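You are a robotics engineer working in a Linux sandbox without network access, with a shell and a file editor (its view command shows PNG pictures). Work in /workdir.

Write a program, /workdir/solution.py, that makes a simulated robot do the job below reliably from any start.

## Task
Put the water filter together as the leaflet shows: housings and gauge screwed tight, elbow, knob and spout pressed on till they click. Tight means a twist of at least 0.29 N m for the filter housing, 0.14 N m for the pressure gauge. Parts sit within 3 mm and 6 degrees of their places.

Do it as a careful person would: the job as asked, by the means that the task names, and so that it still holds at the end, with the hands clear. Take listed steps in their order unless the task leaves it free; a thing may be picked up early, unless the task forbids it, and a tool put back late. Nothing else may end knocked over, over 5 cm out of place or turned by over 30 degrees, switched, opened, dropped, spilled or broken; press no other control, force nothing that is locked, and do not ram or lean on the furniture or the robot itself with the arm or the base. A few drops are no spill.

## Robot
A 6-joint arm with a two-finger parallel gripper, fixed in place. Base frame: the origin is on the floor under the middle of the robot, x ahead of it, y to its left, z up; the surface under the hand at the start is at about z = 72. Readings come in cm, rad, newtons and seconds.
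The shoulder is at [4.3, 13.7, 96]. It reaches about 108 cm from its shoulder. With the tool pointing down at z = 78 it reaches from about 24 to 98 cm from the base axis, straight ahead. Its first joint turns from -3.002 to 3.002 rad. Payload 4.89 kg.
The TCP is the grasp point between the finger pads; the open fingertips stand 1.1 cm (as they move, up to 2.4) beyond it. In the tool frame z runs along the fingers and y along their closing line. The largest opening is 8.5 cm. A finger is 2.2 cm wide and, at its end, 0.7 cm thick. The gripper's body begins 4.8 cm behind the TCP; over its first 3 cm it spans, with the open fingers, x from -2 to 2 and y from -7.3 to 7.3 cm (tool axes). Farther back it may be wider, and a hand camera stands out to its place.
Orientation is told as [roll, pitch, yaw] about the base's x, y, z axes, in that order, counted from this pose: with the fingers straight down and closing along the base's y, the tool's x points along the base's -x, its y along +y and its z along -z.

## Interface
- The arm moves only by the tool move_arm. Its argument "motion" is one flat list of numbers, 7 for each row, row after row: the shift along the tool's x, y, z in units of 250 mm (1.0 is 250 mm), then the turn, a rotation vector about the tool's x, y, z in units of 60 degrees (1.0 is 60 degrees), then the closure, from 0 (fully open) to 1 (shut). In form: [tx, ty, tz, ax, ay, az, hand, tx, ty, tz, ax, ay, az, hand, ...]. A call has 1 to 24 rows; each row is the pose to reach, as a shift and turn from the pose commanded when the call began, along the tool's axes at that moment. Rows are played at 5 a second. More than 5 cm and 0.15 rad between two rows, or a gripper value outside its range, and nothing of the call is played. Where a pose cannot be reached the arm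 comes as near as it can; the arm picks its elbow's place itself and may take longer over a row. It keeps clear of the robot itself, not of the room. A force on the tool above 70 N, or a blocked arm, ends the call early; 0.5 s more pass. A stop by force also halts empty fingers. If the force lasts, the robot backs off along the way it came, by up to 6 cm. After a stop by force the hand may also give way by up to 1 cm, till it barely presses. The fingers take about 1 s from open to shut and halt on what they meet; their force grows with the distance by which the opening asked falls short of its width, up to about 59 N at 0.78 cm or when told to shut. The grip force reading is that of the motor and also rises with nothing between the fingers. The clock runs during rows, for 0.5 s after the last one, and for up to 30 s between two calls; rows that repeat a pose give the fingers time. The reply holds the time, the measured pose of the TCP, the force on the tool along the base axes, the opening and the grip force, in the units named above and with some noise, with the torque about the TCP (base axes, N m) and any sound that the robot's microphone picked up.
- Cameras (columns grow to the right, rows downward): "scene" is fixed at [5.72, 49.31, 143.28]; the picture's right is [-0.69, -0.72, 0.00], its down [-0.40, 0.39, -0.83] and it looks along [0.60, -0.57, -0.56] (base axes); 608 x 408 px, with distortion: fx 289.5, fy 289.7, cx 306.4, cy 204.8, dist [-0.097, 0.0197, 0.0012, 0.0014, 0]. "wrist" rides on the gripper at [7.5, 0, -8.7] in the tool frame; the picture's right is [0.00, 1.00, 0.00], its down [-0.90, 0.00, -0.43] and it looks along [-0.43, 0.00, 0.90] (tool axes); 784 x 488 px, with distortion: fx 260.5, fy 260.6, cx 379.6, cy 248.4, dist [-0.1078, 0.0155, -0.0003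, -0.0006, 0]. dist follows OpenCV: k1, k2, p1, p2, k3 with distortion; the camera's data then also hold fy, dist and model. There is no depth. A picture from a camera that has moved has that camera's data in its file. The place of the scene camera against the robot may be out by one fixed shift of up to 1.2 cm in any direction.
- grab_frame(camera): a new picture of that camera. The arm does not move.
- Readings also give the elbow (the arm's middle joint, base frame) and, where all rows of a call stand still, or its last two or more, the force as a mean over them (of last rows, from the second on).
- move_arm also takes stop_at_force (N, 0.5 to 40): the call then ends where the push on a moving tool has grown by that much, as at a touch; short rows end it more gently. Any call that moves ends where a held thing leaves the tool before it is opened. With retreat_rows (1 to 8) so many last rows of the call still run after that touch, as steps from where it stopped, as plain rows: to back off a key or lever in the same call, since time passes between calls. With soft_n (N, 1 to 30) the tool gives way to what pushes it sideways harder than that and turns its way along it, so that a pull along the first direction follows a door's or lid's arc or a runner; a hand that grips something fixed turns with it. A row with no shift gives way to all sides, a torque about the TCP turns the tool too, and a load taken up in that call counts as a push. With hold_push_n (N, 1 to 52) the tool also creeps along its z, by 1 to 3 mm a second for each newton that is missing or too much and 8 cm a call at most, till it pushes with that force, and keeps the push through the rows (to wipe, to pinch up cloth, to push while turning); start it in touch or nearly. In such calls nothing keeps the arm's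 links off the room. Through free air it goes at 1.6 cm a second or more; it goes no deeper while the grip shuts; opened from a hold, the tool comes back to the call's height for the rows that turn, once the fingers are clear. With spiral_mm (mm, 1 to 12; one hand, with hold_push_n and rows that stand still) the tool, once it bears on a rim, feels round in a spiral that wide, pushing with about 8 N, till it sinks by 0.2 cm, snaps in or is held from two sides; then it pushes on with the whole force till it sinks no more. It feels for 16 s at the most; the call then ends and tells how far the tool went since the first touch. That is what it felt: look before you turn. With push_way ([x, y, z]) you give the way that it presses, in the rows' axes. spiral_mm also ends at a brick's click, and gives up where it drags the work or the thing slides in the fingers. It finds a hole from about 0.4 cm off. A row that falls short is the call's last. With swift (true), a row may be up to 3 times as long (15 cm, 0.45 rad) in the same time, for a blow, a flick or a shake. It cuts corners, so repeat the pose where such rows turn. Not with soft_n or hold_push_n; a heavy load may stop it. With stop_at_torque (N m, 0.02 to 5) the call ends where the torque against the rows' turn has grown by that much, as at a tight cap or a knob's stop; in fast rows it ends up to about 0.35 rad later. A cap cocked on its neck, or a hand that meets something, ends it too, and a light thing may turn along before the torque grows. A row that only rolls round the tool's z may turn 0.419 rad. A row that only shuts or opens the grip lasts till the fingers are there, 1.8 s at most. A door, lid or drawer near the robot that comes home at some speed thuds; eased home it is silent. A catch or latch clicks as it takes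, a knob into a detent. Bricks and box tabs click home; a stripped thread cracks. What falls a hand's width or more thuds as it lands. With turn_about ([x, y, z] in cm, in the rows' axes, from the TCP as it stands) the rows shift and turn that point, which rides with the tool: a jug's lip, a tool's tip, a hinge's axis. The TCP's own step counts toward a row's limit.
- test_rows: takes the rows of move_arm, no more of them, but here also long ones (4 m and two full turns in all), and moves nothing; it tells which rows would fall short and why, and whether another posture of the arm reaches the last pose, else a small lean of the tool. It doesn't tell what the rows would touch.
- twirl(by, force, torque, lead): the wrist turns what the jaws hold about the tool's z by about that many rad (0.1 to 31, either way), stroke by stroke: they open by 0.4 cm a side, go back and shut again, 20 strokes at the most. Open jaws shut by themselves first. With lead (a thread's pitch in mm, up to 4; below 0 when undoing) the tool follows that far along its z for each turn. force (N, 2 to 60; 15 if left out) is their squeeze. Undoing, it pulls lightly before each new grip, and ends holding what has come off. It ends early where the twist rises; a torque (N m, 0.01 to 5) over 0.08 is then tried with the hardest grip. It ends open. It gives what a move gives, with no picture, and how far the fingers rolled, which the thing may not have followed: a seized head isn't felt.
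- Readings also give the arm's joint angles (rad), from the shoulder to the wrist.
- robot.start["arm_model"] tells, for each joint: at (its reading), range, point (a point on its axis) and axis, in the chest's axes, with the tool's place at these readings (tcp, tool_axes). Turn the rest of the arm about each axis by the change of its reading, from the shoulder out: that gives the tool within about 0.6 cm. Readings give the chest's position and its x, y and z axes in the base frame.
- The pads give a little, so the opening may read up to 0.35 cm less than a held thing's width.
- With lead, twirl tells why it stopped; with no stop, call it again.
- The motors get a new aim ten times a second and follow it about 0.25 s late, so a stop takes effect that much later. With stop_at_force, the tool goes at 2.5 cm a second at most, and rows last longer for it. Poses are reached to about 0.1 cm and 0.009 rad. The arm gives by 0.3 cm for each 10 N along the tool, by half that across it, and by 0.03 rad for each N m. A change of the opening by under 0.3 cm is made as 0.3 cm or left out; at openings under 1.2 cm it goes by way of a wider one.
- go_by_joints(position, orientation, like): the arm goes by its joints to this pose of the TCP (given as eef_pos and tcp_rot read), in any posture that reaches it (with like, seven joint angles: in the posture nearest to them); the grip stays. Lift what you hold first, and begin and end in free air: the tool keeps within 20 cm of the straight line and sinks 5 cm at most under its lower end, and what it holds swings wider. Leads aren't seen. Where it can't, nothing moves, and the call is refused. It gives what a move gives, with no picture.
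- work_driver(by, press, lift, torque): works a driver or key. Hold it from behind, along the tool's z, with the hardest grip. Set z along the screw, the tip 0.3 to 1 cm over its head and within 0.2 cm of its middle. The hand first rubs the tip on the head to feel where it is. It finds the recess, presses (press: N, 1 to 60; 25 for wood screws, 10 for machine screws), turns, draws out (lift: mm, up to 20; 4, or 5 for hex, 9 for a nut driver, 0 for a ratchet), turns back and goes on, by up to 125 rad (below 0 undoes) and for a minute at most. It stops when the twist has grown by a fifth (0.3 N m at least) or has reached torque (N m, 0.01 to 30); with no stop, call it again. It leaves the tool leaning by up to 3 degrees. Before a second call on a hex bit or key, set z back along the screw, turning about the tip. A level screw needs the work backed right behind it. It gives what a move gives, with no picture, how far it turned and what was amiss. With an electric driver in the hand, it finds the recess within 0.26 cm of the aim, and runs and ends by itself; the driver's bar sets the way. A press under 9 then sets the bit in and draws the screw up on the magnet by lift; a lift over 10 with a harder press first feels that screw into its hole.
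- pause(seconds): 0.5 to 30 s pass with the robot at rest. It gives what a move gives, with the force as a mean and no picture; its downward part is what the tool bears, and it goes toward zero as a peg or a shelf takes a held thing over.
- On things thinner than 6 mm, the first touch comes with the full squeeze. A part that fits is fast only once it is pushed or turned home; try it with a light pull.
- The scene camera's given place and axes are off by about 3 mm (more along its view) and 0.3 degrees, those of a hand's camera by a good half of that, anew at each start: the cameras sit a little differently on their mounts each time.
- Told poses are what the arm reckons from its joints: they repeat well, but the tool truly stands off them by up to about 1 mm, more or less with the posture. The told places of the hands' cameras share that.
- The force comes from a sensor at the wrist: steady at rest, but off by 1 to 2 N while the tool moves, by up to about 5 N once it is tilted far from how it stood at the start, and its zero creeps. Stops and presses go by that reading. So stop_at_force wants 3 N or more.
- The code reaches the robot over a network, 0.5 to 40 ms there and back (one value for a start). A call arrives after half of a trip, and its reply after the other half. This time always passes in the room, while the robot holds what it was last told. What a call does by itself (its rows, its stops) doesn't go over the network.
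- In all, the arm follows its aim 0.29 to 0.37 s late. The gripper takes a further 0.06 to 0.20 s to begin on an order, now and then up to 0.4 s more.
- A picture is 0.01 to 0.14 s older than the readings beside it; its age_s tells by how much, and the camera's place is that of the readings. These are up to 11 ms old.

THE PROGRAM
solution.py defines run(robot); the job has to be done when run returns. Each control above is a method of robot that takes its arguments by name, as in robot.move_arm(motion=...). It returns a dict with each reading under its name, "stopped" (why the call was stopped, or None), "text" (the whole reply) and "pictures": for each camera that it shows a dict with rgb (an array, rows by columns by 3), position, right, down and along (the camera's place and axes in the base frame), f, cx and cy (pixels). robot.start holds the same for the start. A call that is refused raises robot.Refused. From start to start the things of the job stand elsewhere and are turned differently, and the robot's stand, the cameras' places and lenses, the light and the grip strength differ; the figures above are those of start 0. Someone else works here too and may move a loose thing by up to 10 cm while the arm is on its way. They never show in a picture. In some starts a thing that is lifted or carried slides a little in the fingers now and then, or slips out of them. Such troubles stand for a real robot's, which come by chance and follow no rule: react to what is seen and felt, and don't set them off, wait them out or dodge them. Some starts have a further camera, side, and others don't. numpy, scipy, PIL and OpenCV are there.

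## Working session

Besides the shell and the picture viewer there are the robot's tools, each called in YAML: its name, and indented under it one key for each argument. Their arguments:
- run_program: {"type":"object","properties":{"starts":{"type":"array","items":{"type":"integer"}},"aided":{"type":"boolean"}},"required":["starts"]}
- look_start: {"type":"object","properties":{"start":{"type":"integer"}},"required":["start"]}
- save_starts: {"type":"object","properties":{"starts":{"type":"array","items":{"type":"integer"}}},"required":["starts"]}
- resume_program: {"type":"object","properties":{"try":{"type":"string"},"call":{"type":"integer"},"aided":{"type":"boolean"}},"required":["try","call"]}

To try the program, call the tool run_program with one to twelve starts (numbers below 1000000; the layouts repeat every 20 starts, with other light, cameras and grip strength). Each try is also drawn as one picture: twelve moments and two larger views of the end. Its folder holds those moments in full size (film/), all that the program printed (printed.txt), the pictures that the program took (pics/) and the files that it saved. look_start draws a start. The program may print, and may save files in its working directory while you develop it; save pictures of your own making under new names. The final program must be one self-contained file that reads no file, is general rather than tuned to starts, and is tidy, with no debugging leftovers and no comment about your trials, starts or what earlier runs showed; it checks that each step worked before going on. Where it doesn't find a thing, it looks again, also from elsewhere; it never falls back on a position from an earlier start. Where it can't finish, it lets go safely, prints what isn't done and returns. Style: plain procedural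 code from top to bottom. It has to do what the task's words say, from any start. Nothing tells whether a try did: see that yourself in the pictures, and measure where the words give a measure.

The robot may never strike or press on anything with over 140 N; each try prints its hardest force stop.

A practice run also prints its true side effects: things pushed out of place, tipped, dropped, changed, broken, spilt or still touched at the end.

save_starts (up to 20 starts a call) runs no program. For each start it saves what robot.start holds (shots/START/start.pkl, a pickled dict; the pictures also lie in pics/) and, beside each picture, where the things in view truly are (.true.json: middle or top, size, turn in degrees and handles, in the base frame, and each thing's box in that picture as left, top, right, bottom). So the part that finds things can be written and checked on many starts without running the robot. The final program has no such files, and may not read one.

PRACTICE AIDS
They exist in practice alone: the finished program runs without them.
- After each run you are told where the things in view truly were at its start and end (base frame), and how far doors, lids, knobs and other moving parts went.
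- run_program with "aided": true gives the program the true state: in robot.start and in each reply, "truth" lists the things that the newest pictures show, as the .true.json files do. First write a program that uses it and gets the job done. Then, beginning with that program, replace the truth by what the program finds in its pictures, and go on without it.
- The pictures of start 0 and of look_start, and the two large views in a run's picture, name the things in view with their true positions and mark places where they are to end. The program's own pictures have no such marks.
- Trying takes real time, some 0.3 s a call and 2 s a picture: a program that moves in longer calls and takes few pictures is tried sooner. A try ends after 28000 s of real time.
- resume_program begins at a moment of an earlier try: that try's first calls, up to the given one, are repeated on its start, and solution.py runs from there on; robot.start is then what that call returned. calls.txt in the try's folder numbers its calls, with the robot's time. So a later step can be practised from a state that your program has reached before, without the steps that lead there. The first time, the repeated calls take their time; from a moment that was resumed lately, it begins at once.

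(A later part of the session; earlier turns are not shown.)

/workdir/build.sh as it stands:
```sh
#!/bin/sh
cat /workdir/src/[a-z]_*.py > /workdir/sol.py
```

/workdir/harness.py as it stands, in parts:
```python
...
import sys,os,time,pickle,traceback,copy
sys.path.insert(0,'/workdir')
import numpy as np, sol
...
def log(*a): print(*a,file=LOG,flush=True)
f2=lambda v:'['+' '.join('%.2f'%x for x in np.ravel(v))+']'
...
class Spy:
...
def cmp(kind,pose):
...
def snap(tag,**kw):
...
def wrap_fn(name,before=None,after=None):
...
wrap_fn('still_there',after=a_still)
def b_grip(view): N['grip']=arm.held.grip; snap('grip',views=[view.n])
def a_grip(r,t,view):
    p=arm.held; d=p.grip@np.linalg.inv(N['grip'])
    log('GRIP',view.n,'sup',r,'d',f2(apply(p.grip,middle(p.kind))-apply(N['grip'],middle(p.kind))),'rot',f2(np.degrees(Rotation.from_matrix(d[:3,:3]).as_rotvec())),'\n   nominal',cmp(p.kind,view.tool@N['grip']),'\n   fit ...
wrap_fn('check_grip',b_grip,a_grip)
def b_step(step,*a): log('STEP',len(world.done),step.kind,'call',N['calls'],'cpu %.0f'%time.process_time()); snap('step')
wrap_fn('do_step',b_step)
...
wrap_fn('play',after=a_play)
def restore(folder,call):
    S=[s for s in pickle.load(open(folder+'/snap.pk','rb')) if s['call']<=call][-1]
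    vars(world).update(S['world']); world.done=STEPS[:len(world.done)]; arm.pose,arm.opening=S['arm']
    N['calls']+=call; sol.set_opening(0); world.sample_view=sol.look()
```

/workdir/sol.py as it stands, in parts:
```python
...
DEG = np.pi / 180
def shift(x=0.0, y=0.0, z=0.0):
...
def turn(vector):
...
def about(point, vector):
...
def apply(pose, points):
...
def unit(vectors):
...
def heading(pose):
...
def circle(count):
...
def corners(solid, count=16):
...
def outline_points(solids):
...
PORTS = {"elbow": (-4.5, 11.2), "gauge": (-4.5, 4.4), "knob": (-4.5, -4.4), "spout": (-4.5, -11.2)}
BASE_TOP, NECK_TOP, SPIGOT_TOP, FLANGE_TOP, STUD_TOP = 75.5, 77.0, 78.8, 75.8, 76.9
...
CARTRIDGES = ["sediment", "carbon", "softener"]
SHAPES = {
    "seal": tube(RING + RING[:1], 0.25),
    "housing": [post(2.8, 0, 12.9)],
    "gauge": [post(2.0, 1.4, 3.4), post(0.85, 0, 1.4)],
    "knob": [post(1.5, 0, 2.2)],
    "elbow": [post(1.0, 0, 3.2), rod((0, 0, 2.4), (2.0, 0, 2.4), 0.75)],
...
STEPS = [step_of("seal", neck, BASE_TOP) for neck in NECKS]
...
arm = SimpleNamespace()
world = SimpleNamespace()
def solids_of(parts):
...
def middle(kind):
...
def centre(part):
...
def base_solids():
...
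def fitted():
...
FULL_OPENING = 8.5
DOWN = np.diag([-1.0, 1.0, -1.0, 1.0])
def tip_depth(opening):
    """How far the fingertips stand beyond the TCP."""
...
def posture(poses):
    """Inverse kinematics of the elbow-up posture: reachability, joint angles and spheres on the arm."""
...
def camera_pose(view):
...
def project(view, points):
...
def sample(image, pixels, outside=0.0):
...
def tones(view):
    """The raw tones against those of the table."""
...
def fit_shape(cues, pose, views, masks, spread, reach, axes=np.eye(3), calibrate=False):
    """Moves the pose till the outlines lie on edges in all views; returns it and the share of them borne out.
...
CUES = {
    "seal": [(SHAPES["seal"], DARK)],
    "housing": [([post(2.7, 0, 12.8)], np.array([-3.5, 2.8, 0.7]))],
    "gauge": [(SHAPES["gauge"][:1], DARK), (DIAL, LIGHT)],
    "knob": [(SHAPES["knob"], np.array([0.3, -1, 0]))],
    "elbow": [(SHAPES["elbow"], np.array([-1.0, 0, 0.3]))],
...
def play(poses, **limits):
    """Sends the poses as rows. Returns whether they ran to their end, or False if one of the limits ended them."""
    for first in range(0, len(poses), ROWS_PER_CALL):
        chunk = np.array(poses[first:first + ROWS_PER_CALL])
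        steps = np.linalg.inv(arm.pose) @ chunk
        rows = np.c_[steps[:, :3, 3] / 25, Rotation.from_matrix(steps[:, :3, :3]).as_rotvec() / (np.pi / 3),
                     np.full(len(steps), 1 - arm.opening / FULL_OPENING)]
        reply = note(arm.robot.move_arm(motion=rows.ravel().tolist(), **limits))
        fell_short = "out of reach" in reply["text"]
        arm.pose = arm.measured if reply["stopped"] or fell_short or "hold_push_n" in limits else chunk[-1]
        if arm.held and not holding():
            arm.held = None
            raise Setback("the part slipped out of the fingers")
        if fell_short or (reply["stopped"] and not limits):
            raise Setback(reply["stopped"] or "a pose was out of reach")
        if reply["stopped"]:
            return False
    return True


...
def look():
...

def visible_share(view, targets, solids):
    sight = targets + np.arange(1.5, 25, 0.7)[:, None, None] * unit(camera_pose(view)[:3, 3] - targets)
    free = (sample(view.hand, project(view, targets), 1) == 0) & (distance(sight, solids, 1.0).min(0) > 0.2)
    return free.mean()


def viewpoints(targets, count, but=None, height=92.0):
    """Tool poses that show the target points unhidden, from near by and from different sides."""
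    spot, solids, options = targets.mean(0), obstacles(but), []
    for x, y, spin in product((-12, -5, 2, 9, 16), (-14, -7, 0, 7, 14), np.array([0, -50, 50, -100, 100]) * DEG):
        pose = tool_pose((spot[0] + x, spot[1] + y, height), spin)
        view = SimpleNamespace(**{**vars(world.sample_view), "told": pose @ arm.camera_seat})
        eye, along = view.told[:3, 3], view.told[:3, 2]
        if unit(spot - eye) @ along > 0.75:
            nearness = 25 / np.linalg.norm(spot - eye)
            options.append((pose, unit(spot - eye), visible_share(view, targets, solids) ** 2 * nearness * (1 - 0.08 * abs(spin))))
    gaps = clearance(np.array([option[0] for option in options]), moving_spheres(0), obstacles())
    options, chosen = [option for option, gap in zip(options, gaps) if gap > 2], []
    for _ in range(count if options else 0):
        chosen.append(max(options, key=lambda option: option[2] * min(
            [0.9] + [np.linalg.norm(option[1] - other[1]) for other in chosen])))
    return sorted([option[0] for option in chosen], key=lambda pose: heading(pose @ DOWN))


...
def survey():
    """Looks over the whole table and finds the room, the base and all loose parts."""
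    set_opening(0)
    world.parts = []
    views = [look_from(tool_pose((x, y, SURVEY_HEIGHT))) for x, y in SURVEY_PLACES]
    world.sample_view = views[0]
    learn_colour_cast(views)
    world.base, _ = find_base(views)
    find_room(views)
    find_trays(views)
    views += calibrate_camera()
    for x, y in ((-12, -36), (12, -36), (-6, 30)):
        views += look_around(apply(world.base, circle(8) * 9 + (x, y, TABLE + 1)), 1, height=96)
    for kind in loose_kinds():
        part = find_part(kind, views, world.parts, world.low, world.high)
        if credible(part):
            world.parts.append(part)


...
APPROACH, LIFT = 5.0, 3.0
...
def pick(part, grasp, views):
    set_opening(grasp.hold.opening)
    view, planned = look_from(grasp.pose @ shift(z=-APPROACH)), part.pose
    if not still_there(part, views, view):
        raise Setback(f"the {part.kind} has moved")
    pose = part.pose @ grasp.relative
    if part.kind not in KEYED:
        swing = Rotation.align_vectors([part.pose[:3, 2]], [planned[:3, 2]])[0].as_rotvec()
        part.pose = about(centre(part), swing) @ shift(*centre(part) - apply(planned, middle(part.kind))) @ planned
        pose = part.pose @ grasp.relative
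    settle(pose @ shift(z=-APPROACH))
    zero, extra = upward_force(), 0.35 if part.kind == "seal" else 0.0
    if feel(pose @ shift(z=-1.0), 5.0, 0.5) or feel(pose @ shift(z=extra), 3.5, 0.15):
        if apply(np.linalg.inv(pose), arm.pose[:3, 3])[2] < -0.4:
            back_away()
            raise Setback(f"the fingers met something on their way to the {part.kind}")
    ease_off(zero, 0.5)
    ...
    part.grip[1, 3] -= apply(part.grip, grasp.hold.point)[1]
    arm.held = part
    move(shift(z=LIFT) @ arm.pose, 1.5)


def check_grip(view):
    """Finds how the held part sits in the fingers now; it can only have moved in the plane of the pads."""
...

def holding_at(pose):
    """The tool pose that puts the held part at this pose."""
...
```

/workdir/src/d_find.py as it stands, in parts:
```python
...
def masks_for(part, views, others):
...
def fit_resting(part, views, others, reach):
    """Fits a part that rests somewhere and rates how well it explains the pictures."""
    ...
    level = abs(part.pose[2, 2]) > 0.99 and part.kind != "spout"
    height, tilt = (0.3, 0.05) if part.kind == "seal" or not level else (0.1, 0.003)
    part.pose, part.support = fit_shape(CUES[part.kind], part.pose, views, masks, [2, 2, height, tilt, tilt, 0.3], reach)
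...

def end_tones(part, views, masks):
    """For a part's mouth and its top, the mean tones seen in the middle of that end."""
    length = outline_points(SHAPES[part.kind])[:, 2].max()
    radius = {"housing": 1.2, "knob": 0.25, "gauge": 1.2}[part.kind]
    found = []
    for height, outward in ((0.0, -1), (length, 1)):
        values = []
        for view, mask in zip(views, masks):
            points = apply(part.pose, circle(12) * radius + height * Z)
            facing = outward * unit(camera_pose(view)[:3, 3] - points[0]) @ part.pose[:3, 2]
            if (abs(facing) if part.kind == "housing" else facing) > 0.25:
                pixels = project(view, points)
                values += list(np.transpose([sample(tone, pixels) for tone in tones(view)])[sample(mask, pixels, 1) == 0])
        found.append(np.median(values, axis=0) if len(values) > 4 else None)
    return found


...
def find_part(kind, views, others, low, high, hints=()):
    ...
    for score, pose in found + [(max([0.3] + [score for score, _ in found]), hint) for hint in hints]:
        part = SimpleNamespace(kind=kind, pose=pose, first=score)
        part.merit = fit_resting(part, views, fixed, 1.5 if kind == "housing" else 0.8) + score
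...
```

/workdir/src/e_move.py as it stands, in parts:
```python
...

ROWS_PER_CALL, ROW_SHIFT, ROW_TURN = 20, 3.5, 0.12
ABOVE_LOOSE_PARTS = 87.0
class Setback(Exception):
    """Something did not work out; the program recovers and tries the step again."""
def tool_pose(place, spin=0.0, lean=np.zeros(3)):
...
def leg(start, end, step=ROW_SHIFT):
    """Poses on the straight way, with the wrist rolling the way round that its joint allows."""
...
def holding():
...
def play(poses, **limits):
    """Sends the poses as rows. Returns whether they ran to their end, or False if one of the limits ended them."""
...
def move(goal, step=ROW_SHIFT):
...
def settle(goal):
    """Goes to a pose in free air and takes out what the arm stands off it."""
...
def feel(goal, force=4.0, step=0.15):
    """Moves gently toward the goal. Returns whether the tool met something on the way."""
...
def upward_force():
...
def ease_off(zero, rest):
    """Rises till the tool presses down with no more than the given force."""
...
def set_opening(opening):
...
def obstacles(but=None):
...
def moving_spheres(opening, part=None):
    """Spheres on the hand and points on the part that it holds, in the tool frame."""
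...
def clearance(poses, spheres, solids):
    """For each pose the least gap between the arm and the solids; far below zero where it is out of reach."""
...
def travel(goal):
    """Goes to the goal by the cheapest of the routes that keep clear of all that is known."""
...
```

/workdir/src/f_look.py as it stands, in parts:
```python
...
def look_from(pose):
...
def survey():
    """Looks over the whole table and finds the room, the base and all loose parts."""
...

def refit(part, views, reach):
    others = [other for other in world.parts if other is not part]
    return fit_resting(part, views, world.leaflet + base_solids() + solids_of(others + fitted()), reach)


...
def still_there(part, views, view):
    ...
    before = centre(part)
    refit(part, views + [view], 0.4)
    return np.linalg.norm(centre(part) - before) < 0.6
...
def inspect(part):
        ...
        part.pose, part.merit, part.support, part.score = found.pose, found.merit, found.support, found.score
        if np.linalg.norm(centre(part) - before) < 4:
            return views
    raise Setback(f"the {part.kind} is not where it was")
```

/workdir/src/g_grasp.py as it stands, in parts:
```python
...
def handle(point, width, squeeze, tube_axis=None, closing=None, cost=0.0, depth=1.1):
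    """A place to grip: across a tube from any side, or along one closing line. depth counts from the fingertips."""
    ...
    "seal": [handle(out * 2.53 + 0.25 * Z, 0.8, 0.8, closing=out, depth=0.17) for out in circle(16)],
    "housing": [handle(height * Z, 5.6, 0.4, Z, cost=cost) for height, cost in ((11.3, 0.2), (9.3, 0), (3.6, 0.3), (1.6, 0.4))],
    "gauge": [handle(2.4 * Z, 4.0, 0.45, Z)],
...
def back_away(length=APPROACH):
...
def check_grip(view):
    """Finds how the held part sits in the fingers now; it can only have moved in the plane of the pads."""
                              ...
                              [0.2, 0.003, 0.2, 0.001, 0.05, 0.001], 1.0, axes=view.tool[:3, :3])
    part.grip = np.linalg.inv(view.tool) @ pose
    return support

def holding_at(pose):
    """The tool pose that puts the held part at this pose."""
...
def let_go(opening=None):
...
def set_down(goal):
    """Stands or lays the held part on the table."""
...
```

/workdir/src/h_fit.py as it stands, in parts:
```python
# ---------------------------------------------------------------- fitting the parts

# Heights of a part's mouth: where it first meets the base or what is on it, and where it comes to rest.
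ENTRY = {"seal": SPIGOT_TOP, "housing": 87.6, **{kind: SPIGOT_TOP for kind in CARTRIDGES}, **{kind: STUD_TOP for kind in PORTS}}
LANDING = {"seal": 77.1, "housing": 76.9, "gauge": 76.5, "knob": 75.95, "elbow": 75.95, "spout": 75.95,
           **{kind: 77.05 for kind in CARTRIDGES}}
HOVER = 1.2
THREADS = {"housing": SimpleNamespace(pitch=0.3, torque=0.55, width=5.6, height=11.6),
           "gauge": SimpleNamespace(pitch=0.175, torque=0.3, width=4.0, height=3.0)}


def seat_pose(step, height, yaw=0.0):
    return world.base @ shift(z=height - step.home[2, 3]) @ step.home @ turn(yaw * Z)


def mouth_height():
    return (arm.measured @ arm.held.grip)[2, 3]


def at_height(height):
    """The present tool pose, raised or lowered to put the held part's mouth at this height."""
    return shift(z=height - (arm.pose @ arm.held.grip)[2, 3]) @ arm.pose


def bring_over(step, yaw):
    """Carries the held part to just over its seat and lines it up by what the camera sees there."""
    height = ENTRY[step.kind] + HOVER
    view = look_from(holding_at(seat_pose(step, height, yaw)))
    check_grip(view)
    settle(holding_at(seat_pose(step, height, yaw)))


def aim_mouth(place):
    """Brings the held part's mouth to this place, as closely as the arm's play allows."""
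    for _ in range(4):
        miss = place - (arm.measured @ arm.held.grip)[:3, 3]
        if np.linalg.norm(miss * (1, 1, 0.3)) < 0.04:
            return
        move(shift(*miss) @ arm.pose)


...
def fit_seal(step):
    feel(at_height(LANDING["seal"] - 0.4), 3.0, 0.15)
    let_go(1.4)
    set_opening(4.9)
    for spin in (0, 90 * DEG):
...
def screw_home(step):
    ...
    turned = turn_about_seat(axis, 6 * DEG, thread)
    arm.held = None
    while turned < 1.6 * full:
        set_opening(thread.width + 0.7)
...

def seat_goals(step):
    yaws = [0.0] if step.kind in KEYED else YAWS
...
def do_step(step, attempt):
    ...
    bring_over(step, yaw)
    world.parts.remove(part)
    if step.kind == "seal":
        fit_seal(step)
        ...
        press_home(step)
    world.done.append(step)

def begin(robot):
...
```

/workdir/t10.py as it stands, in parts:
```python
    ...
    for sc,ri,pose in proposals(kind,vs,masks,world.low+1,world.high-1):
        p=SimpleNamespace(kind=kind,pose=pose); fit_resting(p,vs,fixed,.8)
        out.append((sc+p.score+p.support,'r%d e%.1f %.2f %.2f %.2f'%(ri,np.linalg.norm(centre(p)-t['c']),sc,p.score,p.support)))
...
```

```bash
cd /workdir && python - <<'E'
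import re
s=open('src/h_fit.py').read()
head=s[:s.index('def seat_goals')]
new='''# ---------------------------------------------------------------- fitting the parts

# Heights of a part's mouth: where it first meets the base or what is on it, and where it comes to rest.
ENTRY = {"seal": SPIGOT_TOP, "housing": 87.6, **dict.fromkeys(CARTRIDGES, SPIGOT_TOP), **dict.fromkeys(PORTS, STUD_TOP)}
LANDING = {"seal": 77.1, "housing": 76.9, "gauge": 76.5, "knob": 75.95, "elbow": 75.95, "spout": 75.95,
           **dict.fromkeys(CARTRIDGES, 77.05)}
HOVER = 1.2
THREADS = {"housing": SimpleNamespace(pitch=0.3, torque=0.48, notch=1.0 * DEG, width=5.6, height=11.6),
           "gauge": SimpleNamespace(pitch=0.175, torque=0.24, notch=3.0 * DEG, width=4.0, height=3.0)}


def seat_pose(step, height, yaw=0.0):
    return world.base @ shift(z=height - step.home[2, 3]) @ step.home @ turn(yaw * Z)


def mouth_height():
    return (arm.measured @ arm.held.grip)[2, 3]


def at_height(height):
    """The present tool pose, raised or lowered to put the held part's mouth at this height."""
    return shift(z=height - (arm.pose @ arm.held.grip)[2, 3]) @ arm.pose


def bring_over(step, yaw):
    """Carries the held part to just over its seat and lines it up by what the camera sees there."""
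    height = ENTRY[step.kind] + HOVER
    view = look_from(holding_at(seat_pose(step, height, yaw)))
    check_grip(view)
    settle(holding_at(seat_pose(step, height, yaw)))


def aim_mouth(place):
    """Brings the held part's mouth to this place, as closely as the arm's play allows."""
    for gain in (1.0, 0.6, 0.5):
        miss = place - (arm.measured @ arm.held.grip)[:3, 3]
        if np.linalg.norm(miss * (1, 1, 0.3)) < 0.07:
            return
        move(shift(*miss * (gain * 0.7, gain * 0.7, gain)) @ arm.pose)


def slide_on(step, rest):
    """Lowers the held part to the given height; where it catches on the way, it tries a little to each side."""
    entry = ENTRY[step.kind]
    for offset in [0 * X, *circle(6) * 0.16, *circle(10) * 0.32]:
        aim_mouth(seat_pose(step, entry + 0.35)[:3, 3] + offset)
        caught = feel(at_height(max(entry - 0.6, rest)), 3.5, 0.12)
        if not caught and entry - rest > 1.5:
            caught = feel(at_height(rest + 0.6), 4.0, 0.5)
        if not caught:
            feel(at_height(rest - 0.3), 3.5, 0.1)
        if mouth_height() < rest + min(0.4, (entry - rest) * 0.6):
            return
        move(at_height(entry + 0.35))
    raise Setback(f"the {step.kind} does not go onto its seat")


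def fit_seal(step):
    """Hangs the seal over its neck and pushes it down with the open fingers, which also feel where it ends."""
    feel(at_height(LANDING["seal"] - 0.4), 3.0, 0.15)
    let_go(1.4)
    set_opening(4.9)
    seated, good = seat_pose(step, BASE_TOP + 0.48 + tip_depth(4.9))[:3, 3], 0
    for spin in (0, 90, 45, -45):
        travel(tool_pose(seated + 3.5 * Z, spin * DEG))
        feel(tool_pose(seated - 0.45 * Z, spin * DEG), 7.0, 0.25)
        good = good + 1 if abs(arm.measured[2, 3] - seated[2]) < 0.25 else 0
        back_away(3.5)
        if good == 2:
            return
    raise Setback("the seal is not on its seat")


def fit_cartridge(step):
    slide_on(step, LANDING[step.kind])
    let_go()


def press_home(step):
    zero = upward_force()
    slide_on(step, LANDING[step.kind])
    arm.heard = ""
    for _ in range(30):
        if arm.heard or upward_force() - zero > 50:
            break
        move(shift(z=-0.12) @ arm.pose)
    ease_off(zero, 4)
    if not arm.heard:
        raise Setback(f"the {step.kind} does not click")
    let_go()


def twist():
    return arm.reply["moment"][2]


def on_thread(step, spin, turned):
    """The tool pose that holds a threaded part from above once it has been turned this far."""
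    thread = THREADS[step.kind]
    mouth = max(LANDING[step.kind] - thread.pitch * turned / (2 * np.pi), step.home[2, 3])
    return tool_pose(seat_pose(step, mouth + thread.height - 1.1 + tip_depth(thread.width))[:3, 3], spin)


def free_sweep(step):
    """The widest range of spins, up to nearly half a turn, in which the hand has room around the seated part."""
    spins = heading(world.base) + np.arange(-170, 171, 2) * DEG
    poses = np.array([on_thread(step, spin, np.inf) for spin in spins])
    width = THREADS[step.kind].width
    gaps = np.minimum(*(clearance(poses, moving_spheres(opening), obstacles()) for opening in (width, width + 0.7)))
    ranges = [(first, last) for first in range(len(spins)) for last in range(first + 5, min(first + 81, len(spins)))
              if gaps[first:last + 1].min() > 0.35]
    if not ranges:
        raise Setback(f"there is no room to turn the {step.kind}")
    first, last = max(ranges, key=lambda ends: ends[1] - ends[0] - 0.01 * abs(sum(ends) - len(spins)))
    return spins[first], spins[last]


def stroke(step, start, end, pace, **limits):
    """Rolls the hand between two states, each a spin and an angle that the part has been turned."""
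    states = np.linspace(start, end, int(abs(end[0] - start[0]) / pace) + 2)
    return play([on_thread(step, *state) for state in states], **limits)


def screw_home(step):
    """Runs the part down its thread in long strokes, then tightens it notch by notch while reading the twist."""
    thread = THREADS[step.kind]
    full = (LANDING[step.kind] - step.home[2, 3]) / thread.pitch * 2 * np.pi
    low, high = free_sweep(step)
    slide_on(step, LANDING[step.kind])
    play([about(seat_pose(step, 0)[:3, 3], -6 * DEG * Z) @ arm.pose])
    arm.held = None
    set_opening(thread.width + 0.7)
    settle(on_thread(step, high, 0))
    zero, spin, turned, snug_until = twist(), high, 0.0, 0.0
    while twist() - zero < thread.torque and turned < 1.5 * full:
        if spin < low + thread.notch:
            set_opening(thread.width + 0.7)
            stroke(step, (spin, turned), (high, turned), ROW_ROLL)
            spin = high
        snug = turned < snug_until
        set_opening(thread.width - (0.9 if snug else 0.45))
        angle = thread.notch if snug else spin - low
        pace = ROW_ROLL if turned + angle < full - 30 * DEG else ROW_TURN
        limits = {} if snug else {"stop_at_torque": 0.12}
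        stopped = not stroke(step, (spin, turned), (spin - angle, turned + angle), pace, **limits)
        if stopped:
            angle = (spin - heading(arm.pose @ DOWN) + 0.3) % (2 * np.pi) - 0.3
        spin, turned = spin - angle, turned + angle
        if stopped or twist() - zero > 0.12:
            snug_until = turned + 15 * DEG
    set_opening(thread.width + 0.7)
    back_away()
    if not full - np.pi / 2 < turned < 1.5 * full:
        raise Setback(f"the {step.kind} did not run down its thread")


'''
open('src/h_fit.py','w').write(new)
open('src/i_run.py','w').write('''# ---------------------------------------------------------------- the job

MOST_SETBACKS = 5
REST_PLACE = (58, 10, 108)


'''+s[s.index('def seat_goals'):].rstrip()+'''


def withdraw():
    """Rises clear of everything; a part that is still in the hand goes back to where it was taken from."""
    if holding() and not arm.held:
        set_opening(min(arm.reply["gripper_width"] + 0.8, FULL_OPENING))
    ways = leg(arm.pose, shift(z=max(100 - arm.pose[2, 3], 0)) @ arm.pose, 2.0)
    play(ways[np.cumprod(posture(ways).reachable) > 0])
    if arm.held:
        set_down(arm.held.pose)


def run(robot):
    begin(robot)
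    setbacks = 0
    while len(world.done) < len(STEPS) and setbacks < MOST_SETBACKS:
        try:
            if setbacks or not world.done:
                withdraw()
                survey()
            do_step(STEPS[len(world.done)], setbacks)
            setbacks = 0
        except (Setback, robot.Refused) as trouble:
            print(f"Step {len(world.done) + 1}: {trouble}")
            setbacks += 1
    try:
        withdraw()
        travel(tool_pose(REST_PLACE))
    except (Setback, robot.Refused) as trouble:
        print(f"While clearing the hand: {trouble}")
    missing = [step.kind for step in STEPS[len(world.done):]]
    print("Not fitted: " + ", ".join(missing) if missing else "The water filter is put together.")
''')
def sub(f,a,b):
    s=open(f).read(); assert a in s,(f,a); open(f,'w').write(s.replace(a,b))
sub('src/e_move.py','ROWS_PER_CALL, ROW_SHIFT, ROW_TURN = 20, 3.5, 0.12','ROWS_PER_CALL, ROW_SHIFT, ROW_TURN, ROW_ROLL = 24, 4.5, 0.14, 0.4')
sub('src/g_grasp.py','handle(height * Z, 5.6, 0.4, Z','handle(height * Z, 5.6, 0.6, Z')
sub('src/g_grasp.py','''    part.grip = np.linalg.inv(view.tool) @ pose
    return support''','''    seen = np.linalg.inv(view.tool) @ pose
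    if np.linalg.norm(apply(seen, corners(SHAPES[part.kind][0])) - apply(part.grip, corners(SHAPES[part.kind][0])), axis=1).max() > 0.25:
        part.grip = seen
    return support, seen''')
sub('src/d_find.py','else (0.1, 0.003)','else (0.04, 0.003)')
sub('src/d_find.py','''def end_tones(part, views, masks):
    """For a part's mouth and its top, the mean tones seen in the middle of that end."""
    length = outline_points(SHAPES[part.kind])[:, 2].max()
    radius = {"housing": 1.2, "knob": 0.25, "gauge": 1.2}[part.kind]
    found = []
    for height, outward in ((0.0, -1), (length, 1)):
        values = []
        for view, mask in zip(views, masks):
            points = apply(part.pose, circle(12) * radius + height * Z)
            facing = outward * unit(camera_pose(view)[:3, 3] - points[0]) @ part.pose[:3, 2]
            if (abs(facing) if part.kind == "housing" else facing) > 0.25:
                pixels = project(view, points)
                values += list(np.transpose([sample(tone, pixels) for tone in tones(view)])[sample(mask, pixels, 1) == 0])
        found.append(np.median(values, axis=0) if len(values) > 4 else None)
    return found
''','''def mouth_evidence(housing, views, masks):
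    """Above zero if the housing's mouth is at the end where its pose has it: the open end is the less tinted."""
    redness = []
    for height in (0.0, 12.9):
        values = []
        for view, mask in zip(views, masks):
            points = apply(housing.pose, circle(12) * 1.2 + height * Z)
            if abs(unit(camera_pose(view)[:3, 3] - points[0]) @ housing.pose[:3, 2]) > 0.25:
                pixels = project(view, points)
                values += list(sample(tones(view)[1], pixels)[sample(mask, pixels, 1) == 0])
        if len(values) < 5:
            return 0.0
        redness.append(np.median(values))
    return redness[0] - redness[1]
''')
sub('src/d_find.py','pose=pose, first=score)','pose=pose)')
sub('src/f_look.py','''        if np.linalg.norm(centre(part) - before) < 4:
            return views''','''        if np.linalg.norm(centre(part) - before) < 4:
            if part.kind == "housing" and mouth_evidence(part, views, masks_for(part, views, around(part))) < 0:
                part.pose = part.pose @ about(middle(part.kind), np.pi * X)
            return views''')
sub('src/f_look.py','''def refit(part, views, reach):
    others = [other for other in world.parts if other is not part]
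    return fit_resting(part, views, world.leaflet + base_solids() + solids_of(others + fitted()), reach)
''','''def around(part):
    """The solids that may hide some of this part."""
    return world.leaflet + base_solids() + solids_of([other for other in world.parts if other is not part] + fitted())
''')
sub('src/f_look.py','refit(part, views + [view], 0.4)','fit_resting(part, views + [view], around(part), 0.4)')
sub('src/i_run.py','''    world.parts.remove(part)
''','')
sub('src/i_run.py','''    world.done.append(step)''','''    world.parts = [other for other in world.parts if other is not part]
    world.done.append(step)''')
sub('src/h_fit.py','''    arm.held = None
    set_opening(thread.width + 0.7)''','''    arm.held = None
    set_opening(thread.width + 0.7)''')
sub('src/h_fit.py','''    let_go(1.4)
''','''    world.parts = [part for part in world.parts if part is not arm.held]
    let_go(1.4)
''')
sub('harness.py','''    p=arm.held; d=p.grip@np.linalg.inv(N['grip'])
    log('GRIP',view.n,'sup',r,'d',f2(apply(p.grip,middle(p.kind))-apply(N['grip'],middle(p.kind))),'rot',f2(np.degrees(Rotation.from_matrix(d[:3,:3]).as_rotvec())),'\\n   nominal',cmp(p.kind,view.tool@N['grip']),'\\n   fitted ',cmp(p.kind,view.tool@p.grip))''','''    p=arm.held; seen=r[1]; d=seen@np.linalg.inv(N['grip'])
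    log('GRIP',view.n,'sup %.2f'%r[0],'used' if p.grip is seen else 'kept','d',f2(apply(seen,middle(p.kind))-apply(N['grip'],middle(p.kind))),'rot',f2(np.degrees(Rotation.from_matrix(d[:3,:3]).as_rotvec())),'\\n   nominal',cmp(p.kind,view.tool@N['grip']),'\\n   fitted ',cmp(p.kind,view.tool@seen))''')
sub('harness.py','''def restore(''','''wrap_fn('mouth_evidence',after=lambda r,t,*a:log('MOUTH %.3f'%r))
def b_with(): log('WITHDRAW call',N['calls'],'held',arm.held and arm.held.kind)
wrap_fn('withdraw',b_with)
def _print(*a): log('PRINT',*a); print(*a)
sol.print=_print
def restore(''')
E
./build.sh; cat > solution.py <<'E'
import sys; sys.path.insert(0,'/workdir')
from harness import *
def run(robot):
    try:
        sol.begin(Spy(robot)); restore('/workdir/runs/022_start2',242)
        for step in STEPS[len(world.done):]: sol.do_step(step,0)
    except Exception as e:
        log(traceback.format_exc()[-600:]); print(repr(e))
    print(N['calls'],N['pics'],time.process_time())
E
python -c "import harness"; rm -f log.txt
```

```text
(no output)
```

resume_program:
  try: "022_start2"
  call: 242
  aided: true

```text
start 2: the program ran to its end; ended at 563 s after 98 calls; force stops 0; side effects: none; picture: runs/024_start2/film.png
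truly, at the start (base frame, cm): filter base middle [71.8, 9.4, 75.4], turned -90.0 degrees; housing seal middle [59.0, 43.9, 73.6], turned -88.0 degrees; sediment cartridge middle [58.2, -37.4, 77.2], turned 45.0 degrees; housing seal middle [59.3, 36.8, 73.6], turned -88.0 degrees; carbon cartridge middle [74.6, -27.3, 77.8], turned -170.0 degrees; housing seal middle [59.5, 29.7, 73.6], turned -88.0 degrees; softener cartridge middle [92.5, -13.9, 77.2], turned -165.0 degrees; filter housing middle [74.7, 37.7, 75.4], turned -119.0 degrees; filter housing middle [67.3, 37.1, 79.0], turned -88.0 degrees; filter housing middle [54.3, 14.9, 74.8], turned 152.0 degrees; inlet elbow middle [82.7, -31.4, 72.9], turned 92.0 degrees; pressure gauge middle [55.7, -0.6, 73.7], turned -73.0 degrees; valve knob middle [70.7, -14.1, 73.7], turned -156.0 degrees; swan spout middle [62.7, -15.0, 73.4], turned -38.0 degrees; draining tray middle [63.7, -20.6, 72.9], turned -90.0 degrees; leaflet middle [89.2, 12.4, 85.3], turned -90.0 degrees
truly, at the end (base frame, cm): filter base middle [71.8, 9.4, 75.4], turned -90.0 degrees; housing seal middle [74.6, 0.6, 75.7], turned -101.0 degrees; sediment cartridge middle [74.5, 18.2, 82.3], turned 90.0 degrees; housing seal middle [74.6, 9.4, 75.7], turned -72.0 degrees; carbon cartridge middle [74.6, 9.5, 82.3], turned -139.0 degrees; housing seal middle [74.6, 18.2, 75.7], turned -149.0 degrees; softener cartridge middle [74.5, 0.7, 82.3], turned 135.0 degrees; filter housing middle [73.4, 38.1, 75.4], turned 165.0 degrees; filter housing middle [74.6, 18.2, 82.4], turned -107.0 degrees; filter housing middle [59.9, 5.4, 78.4], turned 150.0 degrees; inlet elbow middle [82.7, -31.4, 72.9], turned 92.0 degrees; pressure gauge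 middle [55.7, -0.6, 73.7], turned -73.0 degrees; valve knob middle [70.7, -14.1, 73.7], turned -156.0 degrees; swan spout middle [62.7, -15.0, 73.4], turned -38.0 degrees; leaflet middle [89.2, 12.4, 85.3], turned -90.0 degrees; draining tray middle [63.7, -20.6, 72.9], turned -90.0 degrees
Setback('stopped in row 2: the held thing left the tool; the commanded pose is now the measured one')
340 12 6.822313361
```

```bash
cd /workdir; ./L; grep -v '#   e' runs/024_start2/log.txt | cut -c1-170 | sed -n '28,130p'
```

```text
/workdir/runs/024_start2
STEP 6 housing call 245 cpu 0
MOUTH 0.069
INSPECT 1s housing c[67.23 37.16 78.98] tilt 0.1 head -0.7 ERR[-0.07 0.06 -0.02] ttilt 0.0 tyaw -88.0 merit 1.63 sup 0.57 agr 0.62 [3, 4, 5]
PLAN 3.4s hold [0.00 0.00 9.30] cost 0.01 tilt 0 spin 15 -> [74.59 18.26 76.90] tilt 0 spin 0
HOVER True housing c[67.23 37.17 78.93] tilt 0.1 head -1.3 ERR[-0.07 0.07 -0.07] ttilt 0.0 tyaw -88.0 sup 0.57 6
GRIP 7 sup 0.46 kept d [0.10 -0.00 -0.05] rot [0.00 -0.05 0.00] 
   nominal housing c[74.55 18.28 95.28] tilt 0.1 head -15.0 ERR[0.05 0.08 -0.12] ttilt 0.0 tyaw -102.0 
   fitted  housing c[74.45 18.28 95.33] tilt 0.1 head -15.0 ERR[-0.05 0.08 -0.07] ttilt 0.0 tyaw -102.0
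STEP 7 housing call 307 cpu 5
MOUTH 0.043
INSPECT 1s housing c[54.21 14.97 74.78] tilt 90.6 head 151.5 ERR[-0.09 0.07 -0.02] ttilt 90.0 tyaw 152.0 merit 2.44 sup 0.76 agr 0.92 [8, 9, 10]
PLAN none 0.2s
PLAN 0.3s hold [0.00 0.00 9.30] cost 0.34 tilt 35 spin 62 -> [59.71 5.46 72.00] tilt 56 spin -30
HOVER True housing c[54.21 14.98 74.81] tilt 90.5 head 151.6 ERR[-0.09 0.08 0.01] ttilt 90.0 tyaw 152.0 sup 0.75 11
GRIP 12 sup 0.73 used d [-0.01 0.00 -0.25] rot [-0.00 -0.26 0.00] 
   nominal housing c[59.79 5.44 81.43] tilt 0.2 head 60.1 ERR[-0.01 0.04 0.03] ttilt 0.0 tyaw 150.0 
   fitted  housing c[59.62 5.54 81.57] tilt 0.1 head 60.1 ERR[-0.18 0.14 0.17] ttilt 0.0 tyaw 150.0
ol.py", line 951, in look_from
    travel(pose)
    ~~~~~~^^^^^^
  File "/workdir/sol.py", line 934, in travel
    move(waypoint)
    ~~~~^^^^^^^^^^
  File "/workdir/sol.py", line 836, in move
    ~~~~^^^^^^^^^^^^^^^^^^^^^^^^^^^
  File "/workdir/harness.py", line 41, in g
    t=time.process_time(); r=f(*a,**k)
                             ~^^^^^^^^
  File "/workdir/sol.py", line 829, in play
    raise Setback(reply["stopped"] or "a pose was out of reach")
sol.Setback: stopped in row 2: the held thing left the tool; the commanded pose is now the measured one

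    #266 5  [74.72 18.35 103.03] r [-0.23 -0.29 0.80] F [-0.40 0.60 -0.90] M [-0.11 -0.04 0.01] w 5.43 25.9  
    #267 2  [74.73 18.28 98.99] r [-0.23 -0.11 0.80] F [0.60 0.30 -0.70] M [-0.05 0.09 0.03] w 5.43 26.2  
    #268 2  [74.59 18.27 99.03] r [-0.23 -0.11 0.80] F [-0.30 0.20 -0.20] M [-0.03 -0.03 0.02] w 5.43 25.8  
    pic 7
GRIP 7 sup 0.46 kept d [0.10 -0.00 -0.05] rot [0.00 -0.05 0.00] 
   nominal housing c[74.55 18.28 95.28] tilt 0.1 head -15.0 ERR[0.05 0.08 -0.12] ttilt 0.0 tyaw -102.0 
   fitted  housing c[74.45 18.28 95.33] tilt 0.1 head -15.0 ERR[-0.05 0.08 -0.07] ttilt 0.0 tyaw -102.0
    #270 2  [74.59 18.24 99.03] r [-0.23 -0.11 0.80] F [-0.50 -0.20 -0.20] M [0.02 -0.05 0.01] w 5.43 26.1  
    #271 1  [74.64 18.31 98.20] r [-0.23 -0.11 0.80] F [-0.30 -0.30 -0.90] M [0.03 -0.03 0.03] w 5.43 25.6  
    #272 8 {'stop_at_force': 3.5} [74.62 18.31 97.25] r [-0.23 -0.11 0.80] F [0.30 0.60 -0.30] M [-0.10 0.04 0.03] w 5.43 26.3  
    #273 20 {'stop_at_force': 4.0} [74.66 18.35 87.78] r [-0.23 -0.11 0.80] F [0.00 -0.60 -1.00] M [0.09 -0.01 0.05] w 5.43 26.8  
    #274 9 {'stop_at_force': 3.5} [74.61 18.27 87.02] r [-0.23 -0.11 0.69] F [0.60 -0.90 0.50] M [0.04 0.07 0.01] w 5.4 23.5 stopped in row 9: the force on the tool chang
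    #275 1  [74.61 18.26 87.02] r [-0.17 -0.11 -5.50] F [0.80 -0.50 0.90] M [-0.17 0.16 0.06] w 5.4 24.7  
    #276 1  [74.60 18.29 87.01] r [0.00 -0.23 -5.50] F [0.30 -0.30 1.00] M [0.03 0.06 0.02] w 6.35 0.0  
    #277 12  [74.64 18.32 89.41] r [0.00 -0.29 79.47] F [-0.10 -0.10 0.40] M [0.00 0.00 0.02] w 6.35 0.0  
    #278 1  [74.61 18.33 89.41] r [0.11 -0.29 79.47] F [-1.50 -0.20 0.60] M [0.04 0.08 0.01] w 5.51 18.6  
    #279 8 {'stop_at_torque': 0.12} [74.62 18.22 89.26] r [0.11 0.11 -80.50] F [-1.80 -2.90 0.40] M [-0.03 0.01 0.07] w 5.51 18.9  
    #280 1  [74.64 18.30 89.29] r [0.11 0.11 -80.50] F [0.30 0.10 0.90] M [-0.02 0.05 0.02] w 6.27 0.0  
    #281 8  [74.63 18.31 89.28] r [-0.11 -0.29 79.70] F [0.00 -0.10 0.20] M [0.01 0.01 0.02] w 6.27 0.1  
    #282 1  [74.60 18.32 89.30] r [0.00 -0.29 79.70] F [-1.70 0.10 0.60] M [0.00 0.02 0.01] w 5.51 17.8  
    #283 8 {'stop_at_torque': 0.12} [74.59 18.20 89.13] r [0.00 0.17 -80.73] F [-2.10 -2.60 0.40] M [-0.07 -0.06 0.06] w 5.51 18.2  
    #284 1  [74.67 18.32 89.13] r [0.00 0.23 -80.27] F [0.10 -0.10 0.60] M [0.01 0.00 0.00] w 6.35 0.0  
    #285 8  [74.65 18.30 89.12] r [0.29 -0.17 79.70] F [0.40 -0.10 0.90] M [0.00 0.06 0.00] w 6.35 0.0  
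    #286 1  [74.63 18.31 89.12] r [0.29 -0.11 79.81] F [-0.50 0.30 0.90] M [-0.02 0.11 0.04] w 5.59 23.4  
    #287 8 {'stop_at_torque': 0.12} [74.62 18.22 89.02] r [0.29 0.29 -80.39] F [-1.70 -3.20 0.30] M [0.01 0.06 0.07] w 5.59 22.9  
    #288 1  [74.64 18.27 89.04] r [0.29 0.29 -80.50] F [0.40 0.50 0.20] M [-0.07 0.07 0.02] w 6.31 0.1  
    #289 8  [74.63 18.28 89.03] r [0.34 -0.23 79.58] F [0.40 -0.10 0.40] M [-0.03 0.06 0.03] w 6.35 0.0  
    #290 1  [74.61 18.29 89.05] r [0.34 -0.23 79.58] F [-0.90 0.50 1.00] M [-0.07 0.08 0.04] w 5.55 20.6  
    #291 8 {'stop_at_torque': 0.12} [74.60 18.23 88.93] r [0.40 0.40 -80.39] F [-2.50 -2.80 0.80] M [0.00 -0.10 0.06] w 5.55 20.1  
    #292 1  [74.65 18.33 88.92] r [0.40 0.40 -80.50] F [-0.30 0.30 1.10] M [-0.08 -0.04 0.02] w 6.27 0.0  
    #293 8  [74.65 18.31 88.91] r [0.00 -0.29 79.76] F [0.10 -0.50 0.10] M [0.07 0.04 0.03] w 6.27 0.1  
    #294 1  [74.63 18.32 88.93] r [0.11 -0.29 79.76] F [-0.90 -0.30 0.90] M [0.09 0.08 0.06] w 5.55 19.9  
    #295 8 {'stop_at_torque': 0.12} [74.61 18.22 88.77] r [0.00 0.17 -80.39] F [-1.20 -2.70 0.60] M [-0.12 0.03 0.05] w 5.55 19.6  
    #296 1  [74.63 18.32 88.79] r [0.00 0.17 -80.50] F [0.50 0.30 0.40] M [-0.08 0.08 0.01] w 6.27 0.0  
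    #297 8  [74.64 18.33 88.78] r [0.29 -0.11 79.70] F [0.50 -0.10 0.00] M [0.01 0.07 0.04] w 6.27 0.0  
    #298 1  [74.60 18.33 88.79] r [0.29 -0.11 79.81] F [-0.10 -0.30 0.40] M [0.05 0.03 0.02] w 5.59 24.0  
    #299 8 {'stop_at_torque': 0.12} [74.60 18.20 88.63] r [0.29 0.23 -80.27] F [1.90 -3.90 0.10] M [-0.07 -0.30 0.08] w 5.59 23.8  
    #300 1  [74.60 18.20 88.63] r [0.29 0.17 -80.50] F [0.40 0.30 0.00] M [-0.07 0.07 0.03] w 6.35 0.1  
    #301 8  [74.61 18.33 88.64] r [0.17 -0.11 79.81] F [1.20 -0.10 0.20] M [0.00 0.19 0.01] w 6.35 0.1  
    #302 1  [74.60 18.33 88.66] r [0.17 -0.11 79.93] F [-0.20 -0.20 0.50] M [0.00 -0.17 0.02] w 5.55 19.2  
    #303 21 {'stop_at_torque': 0.12} [74.63 18.27 88.56] r [0.11 0.11 -34.61] F [0.10 -0.40 0.70] M [0.06 0.04 -0.29] w 5.51 19.3 stopped in row 16: the torque grew by th
    #304 1  [74.63 18.27 88.56] r [0.11 0.11 -33.98] F [1.40 0.20 1.00] M [-0.27 0.28 -0.06] w 5.51 46.6  
    #305 2  [74.63 18.27 88.56] r [0.11 0.11 -33.98] F [1.50 -0.10 1.30] M [-0.15 -0.07 0.63] w 5.51 46.2  
    #306 1  [74.63 18.27 88.56] r [0.11 0.11 -34.95] F [0.00 0.10 1.20] M [0.00 0.00 0.02] w 6.27 0.1  
    #307 2  [74.57 18.28 93.52] r [0.11 0.00 -34.95] F [-0.20 -0.10 -0.70] M [0.00 -0.03 -0.01] w 6.27 0.1  
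STEP 7 housing call 307 cpu 5
    #308 1  [74.58 18.27 93.48] r [0.11 0.00 -34.95] F [0.60 0.40 -0.10] M [-0.06 0.09 0.01] w 0.0 47.3  
    #309 1  [74.55 18.26 94.98] r [0.11 0.00 -34.95] F [0.30 -0.20 0.60] M [0.03 0.03 0.00] w 0.0 47.9  
    #310 5  [62.92 14.36 94.99] r [0.00 -0.29 0.52] F [-0.50 0.80 1.10] M [-0.12 -0.05 0.01] w 0.0 48.4  
    #311 2  [62.95 14.38 91.96] r [0.00 -0.11 0.97] F [0.60 0.40 0.70] M [-0.05 0.10 0.02] w 0.0 47.4  
    #312 2  [63.05 14.60 92.04] r [0.00 -0.11 0.00] F [-0.20 -0.10 0.40] M [-0.01 -0.03 0.03] w 0.0 47.7  
    pic 8
    #314 6  [48.94 0.63 92.04] r [0.00 -0.17 0.00] F [-0.10 0.30 0.10] M [-0.04 0.01 0.02] w 0.0 48.4  
    pic 9
    #316 8  [49.02 28.69 92.10] r [-0.11 -0.11 0.00] F [0.50 0.20 -0.30] M [-0.06 0.07 0.03] w 0.0 48.2  
    #317 2  [48.98 28.56 91.97] r [0.23 0.29 0.00] F [0.00 0.70 0.70] M [-0.10 0.03 0.02] w 0.0 47.8  
    pic 10
MOUTH 0.043
INSPECT 1s housing c[54.21 14.97 74.78] tilt 90.6 head 151.5 ERR[-0.09 0.07 -0.02] ttilt 90.0 tyaw 152.0 merit 2.44 sup 0.76 agr 0.92 [8, 9, 10]
PLAN none 0.2s
PLAN 0.3s hold [0.00 0.00 9.30] cost 0.34 tilt 35 spin 62 -> [59.71 5.46 72.00] tilt 56 spin -30
    #319 1  [48.98 28.56 91.97] r [0.23 0.29 0.00] F [-0.10 0.60 0.60] M [-0.09 0.02 0.02] w 6.92 0.1  
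    #320 13  [57.19 20.38 90.94] r [0.23 35.01 61.42] F [0.80 0.60 -0.90] M [-0.15 0.20 0.07] w 6.92 0.0  
    #321 4  [57.16 20.45 79.50] r [0.11 35.01 61.25] F [0.60 0.90 -0.40] M [-0.18 0.16 0.12] w 6.92 0.1  
    #322 2  [57.14 20.46 79.60] r [0.11 35.01 61.76] F [0.60 0.50 -0.60] M [-0.13 0.14 0.08] w 6.92 0.0  
    pic 11
HOVER True housing c[54.21 14.98 74.81] tilt 90.5 head 151.6 ERR[-0.09 0.08 0.01] ttilt 90.0 tyaw 152.0 sup 0.75 11
    #324 2  [57.14 20.46 79.60] r [0.11 35.01 61.76] F [0.50 0.70 -0.60] M [-0.15 0.12 0.10] w 6.92 0.0  
    #325 8 {'stop_at_force': 5.0} [56.10 18.38 76.32] r [0.11 35.01 61.76] F [0.70 0.90 -0.70] M [-0.21 0.17 0.11] w 6.92 0.0  
    #326 7 {'stop_at_force': 3.5} [55.80 17.89 75.56] r [0.11 35.01 61.76] F [0.80 0.50 -0.80] M [-0.13 0.18 0.08] w 6.92 0.0  
    #327 1  [55.80 17.89 75.58] r [0.11 35.01 61.76] F [1.30 0.70 -0.70] M [-0.20 0.22 0.09] w 5.59 35.5  
    #328 3  [55.77 17.87 78.57] r [0.11 35.01 61.76] F [0.40 1.00 -2.50] M [-0.20 0.15 0.12] w 5.59 35.2  
    #329 5  [55.82 17.87 99.03] r [0.11 35.01 61.76] F [0.30 0.80 -2.10] M [-0.17 0.12 0.11] w 5.59 35.8  
    #330 20  [59.06 5.75 98.98] r [-0.23 -55.29 -29.51] F [1.10 -0.70 -4.30] M [-0.21 -0.27 0.08] w 5.59 35.5  
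    #331 5  [59.09 5.84 84.76] r [-0.40 -55.41 -29.51] F [1.10 -1.00 -3.70] M [-0.13 -0.22 0.10] w 5.59 35.2  
    pic 12
GRIP 12 sup 0.73 used d [-0.01 0.00 -0.25] rot [-0.00 -0.26 0.00] 
   nominal housing c[59.79 5.44 81.43] tilt 0.2 head 60.1 ERR[-0.01 0.04 0.03] ttilt 0.0 tyaw 150.0 
   fitted  housing c[59.62 5.54 81.57] tilt 0.1 head 60.1 ERR[-0.18 0.14 0.17] ttilt 0.0 tyaw 150.0
    #333 2  [59.28 5.66 84.61] r [-0.40 -55.41 -29.51] F [0.70 -1.00 -4.20] M [-0.19 -0.31 0.12] w 5.59 35.4  
    #334 2  [59.20 5.81 84.60] r [-0.52 -54.77 -29.39] F [0.50 -0.70 -4.80] M [-0.23 -0.39 0.12] w 5.59 36.0  
    #335 5 {'stop_at_force': 4.0} [59.17 5.85 82.41] r [-0.52 -54.77 -29.39] F [0.80 -0.90 -4.20] M [-0.17 -0.28 0.12] w 5.59 35.9  
    #336 23 {'stop_at_force': 3.0} [59.17 5.84 81.75] r [-0.52 -55.00 -29.39] F [0.90 -1.60 -3.10] M [-0.18 -0.36 0.19] w 5.59 35.7 stopped in row 10: the force on the to
    #337 1  [59.17 5.84 81.76] r [-0.52 -55.00 -29.39] F [0.70 -1.60 -3.30] M [-0.14 -0.31 0.19] w 6.92 0.0  
    #338 2  [55.57 7.84 84.58] r [-0.52 -55.00 -29.34] F [1.10 -0.90 -3.60] M [-0.19 -0.32 0.09] w 6.92 0.1  
    #339 1  [55.56 7.84 84.59] r [0.11 -54.89 -29.91] F [1.10 -0.70 -3.70] M [-0.19 -0.31 0.08] w 0.0 51.9  
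    #340 2  [55.62 7.82 90.31] r [0.11 -54.89 -29.91] F [0.50 -0.70 -4.10] M [-0.25 -0.43 0.10] w 0.0 49.4 stopped in row 2: the held thing left the tool; the commande 
ol.py", line 951, in look_from
    travel(pose)
    ~~~~~~^^^^^^
  File "/workdir/sol.py", line 934, in travel
    move(waypoint)
    ~~~~^^^^^^^^^^
  File "/workdir/sol.py", line 836, in move
    play(leg(arm.pose, goal, step))
    ~~~~^^^^^^^^^^^^^^^^^^^^^^^^^^^
  File "/workdir/harness.py", line 41, in g
    t=time.process_time(); r=f(*a,**k)
                             ~^^^^^^^^
  File "/workdir/sol.py", line 829, in play
    raise Setback(reply["stopped"] or "a pose was out of reach")
sol.Setback: stopped in row 2: the held thing left the tool; the commanded pose is now the measured one
```

```bash
cd /workdir && cat > ed.py <<'E'
def sub(f,a,b,n=1):
    f='/workdir/'+(f if '.' in f else 'src/'+{'a':'a_geometry','b':'b_arm','c':'c_vision','d':'d_find','e':'e_move','f':'f_look','g':'g_grasp','h':'h_fit','i':'i_run'}[f]+'.py')
    s=open(f).read(); assert s.count(a)>=1,(f,a); assert n is None or s.count(a)==n,(f,a,s.count(a)); open(f,'w').write(s.replace(a,b))
def between(f,a,b,new):
    f='/workdir/'+(f if '.' in f else 'src/'+{'a':'a_geometry','b':'b_arm','c':'c_vision','d':'d_find','e':'e_move','f':'f_look','g':'g_grasp','h':'h_fit','i':'i_run'}[f]+'.py')
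    s=open(f).read(); i=s.index(a); j=s.index(b,i) if b else len(s); open(f,'w').write(s[:i]+new+s[j:])
E
python - <<'E'
from ed import *
sub('e','''        if fell_short or (reply["stopped"] and not limits):''','''        if "left the tool" in (reply["stopped"] or ""):
            return play(leg(arm.pose, poses[-1], 1.0), **limits)
        if fell_short or (reply["stopped"] and not limits):''')
sub('f','''def visible_share(''','''def look_past_fingers(pose):
    """Shut fingers hide the least; they shut only where they have room."""
    travel(pose)
    set_opening(0)
    return look()


def visible_share(''')
sub('f','''    set_opening(0)
    return [look_from(pose) for''','''    return [look_past_fingers(pose) for''')
sub('f','''    set_opening(0)
    world.parts = []
    views = [look_from(tool''','''    world.parts = []
    views = [look_past_fingers(tool''')
sub('f','''options]), moving_spheres(0), obstacles())''','''options]), np.vstack([moving_spheres(0), moving_spheres(7)]), obstacles())''')
sub('g','''    arm.held = part
    move(shift(z=LIFT) @ arm.pose, 1.5)
''','''    arm.held = part
    part.seen_grip = grip_seen(look(), part.grip)
    move(shift(z=LIFT) @ arm.pose, 1.5)
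''')
between('g','def check_grip','def holding_at','''def grip_seen(view, guess):
    """Where the picture has the held part in the tool frame; it can only move in the plane of the pads."""
    pose, _ = fit_shape(CUES[arm.held.kind], view.tool @ guess, [view], [view.hand],
                        [0.3, 0.003, 0.3, 0.001, 0.06, 0.001], 1.0, axes=view.tool[:3, :3])
    return np.linalg.inv(view.tool) @ pose


def check_grip(view):
    """Takes account of how far the held part has slid since the last picture of it."""
    part = arm.held
    seen, points = grip_seen(view, part.seen_grip), corners(SHAPES[part.kind][0])
    if np.linalg.norm(apply(seen, points) - apply(part.seen_grip, points), axis=1).max() > 0.2:
        part.grip, part.seen_grip = seen @ np.linalg.inv(part.seen_grip) @ part.grip, seen


''')
between('harness.py','def b_grip','def b_step','''def b_grip(view): N['grip']=arm.held.grip; N['seen']=arm.held.seen_grip; snap('grip',views=[view.n])
def a_seen(r,t,view,guess):
    p=arm.held; d=r@np.linalg.inv(guess); N['last']=r
    log('SEEN',view.n,'d',f2(apply(r,middle(p.kind))-apply(guess,middle(p.kind))),'rot',f2(np.degrees(Rotation.from_matrix(d[:3,:3]).as_rotvec())),'|',cmp(p.kind,view.tool@r))
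    if guess is p.grip: snap('ref',views=[view.n])
wrap_fn('grip_seen',after=a_seen)
def a_grip(r,t,view):
    p=arm.held
    log('GRIP',view.n,'kept' if p.grip is N['grip'] else 'CHANGED from '+cmp(p.kind,view.tool@N['grip'])+' to',cmp(p.kind,view.tool@p.grip))
wrap_fn('check_grip',b_grip,a_grip)
''')
sub('harness.py',"N['calls']+=call; sol.set_opening(0); world.sample_view=sol.look()","N['calls']=call+1; world.sample_view=sol.look()")
E
./build.sh; sed -i "s/022_start2',242/024_start2',307/" solution.py; grep -c . runs/024_start2/calls.txt; sed -n 300,308p runs/024_start2/calls.txt; tail -1 runs/024_start2/calls.txt
```

```text
340
300 500.6 s move_arm
301 502.9 s move_arm
302 503.9 s move_arm
303 508.7 s move_arm
304 510.0 s move_arm
305 511.1 s move_arm
306 512.1 s move_arm
307 513.2 s move_arm
308 515.0 s move_arm
340 562.5 s move_arm
```

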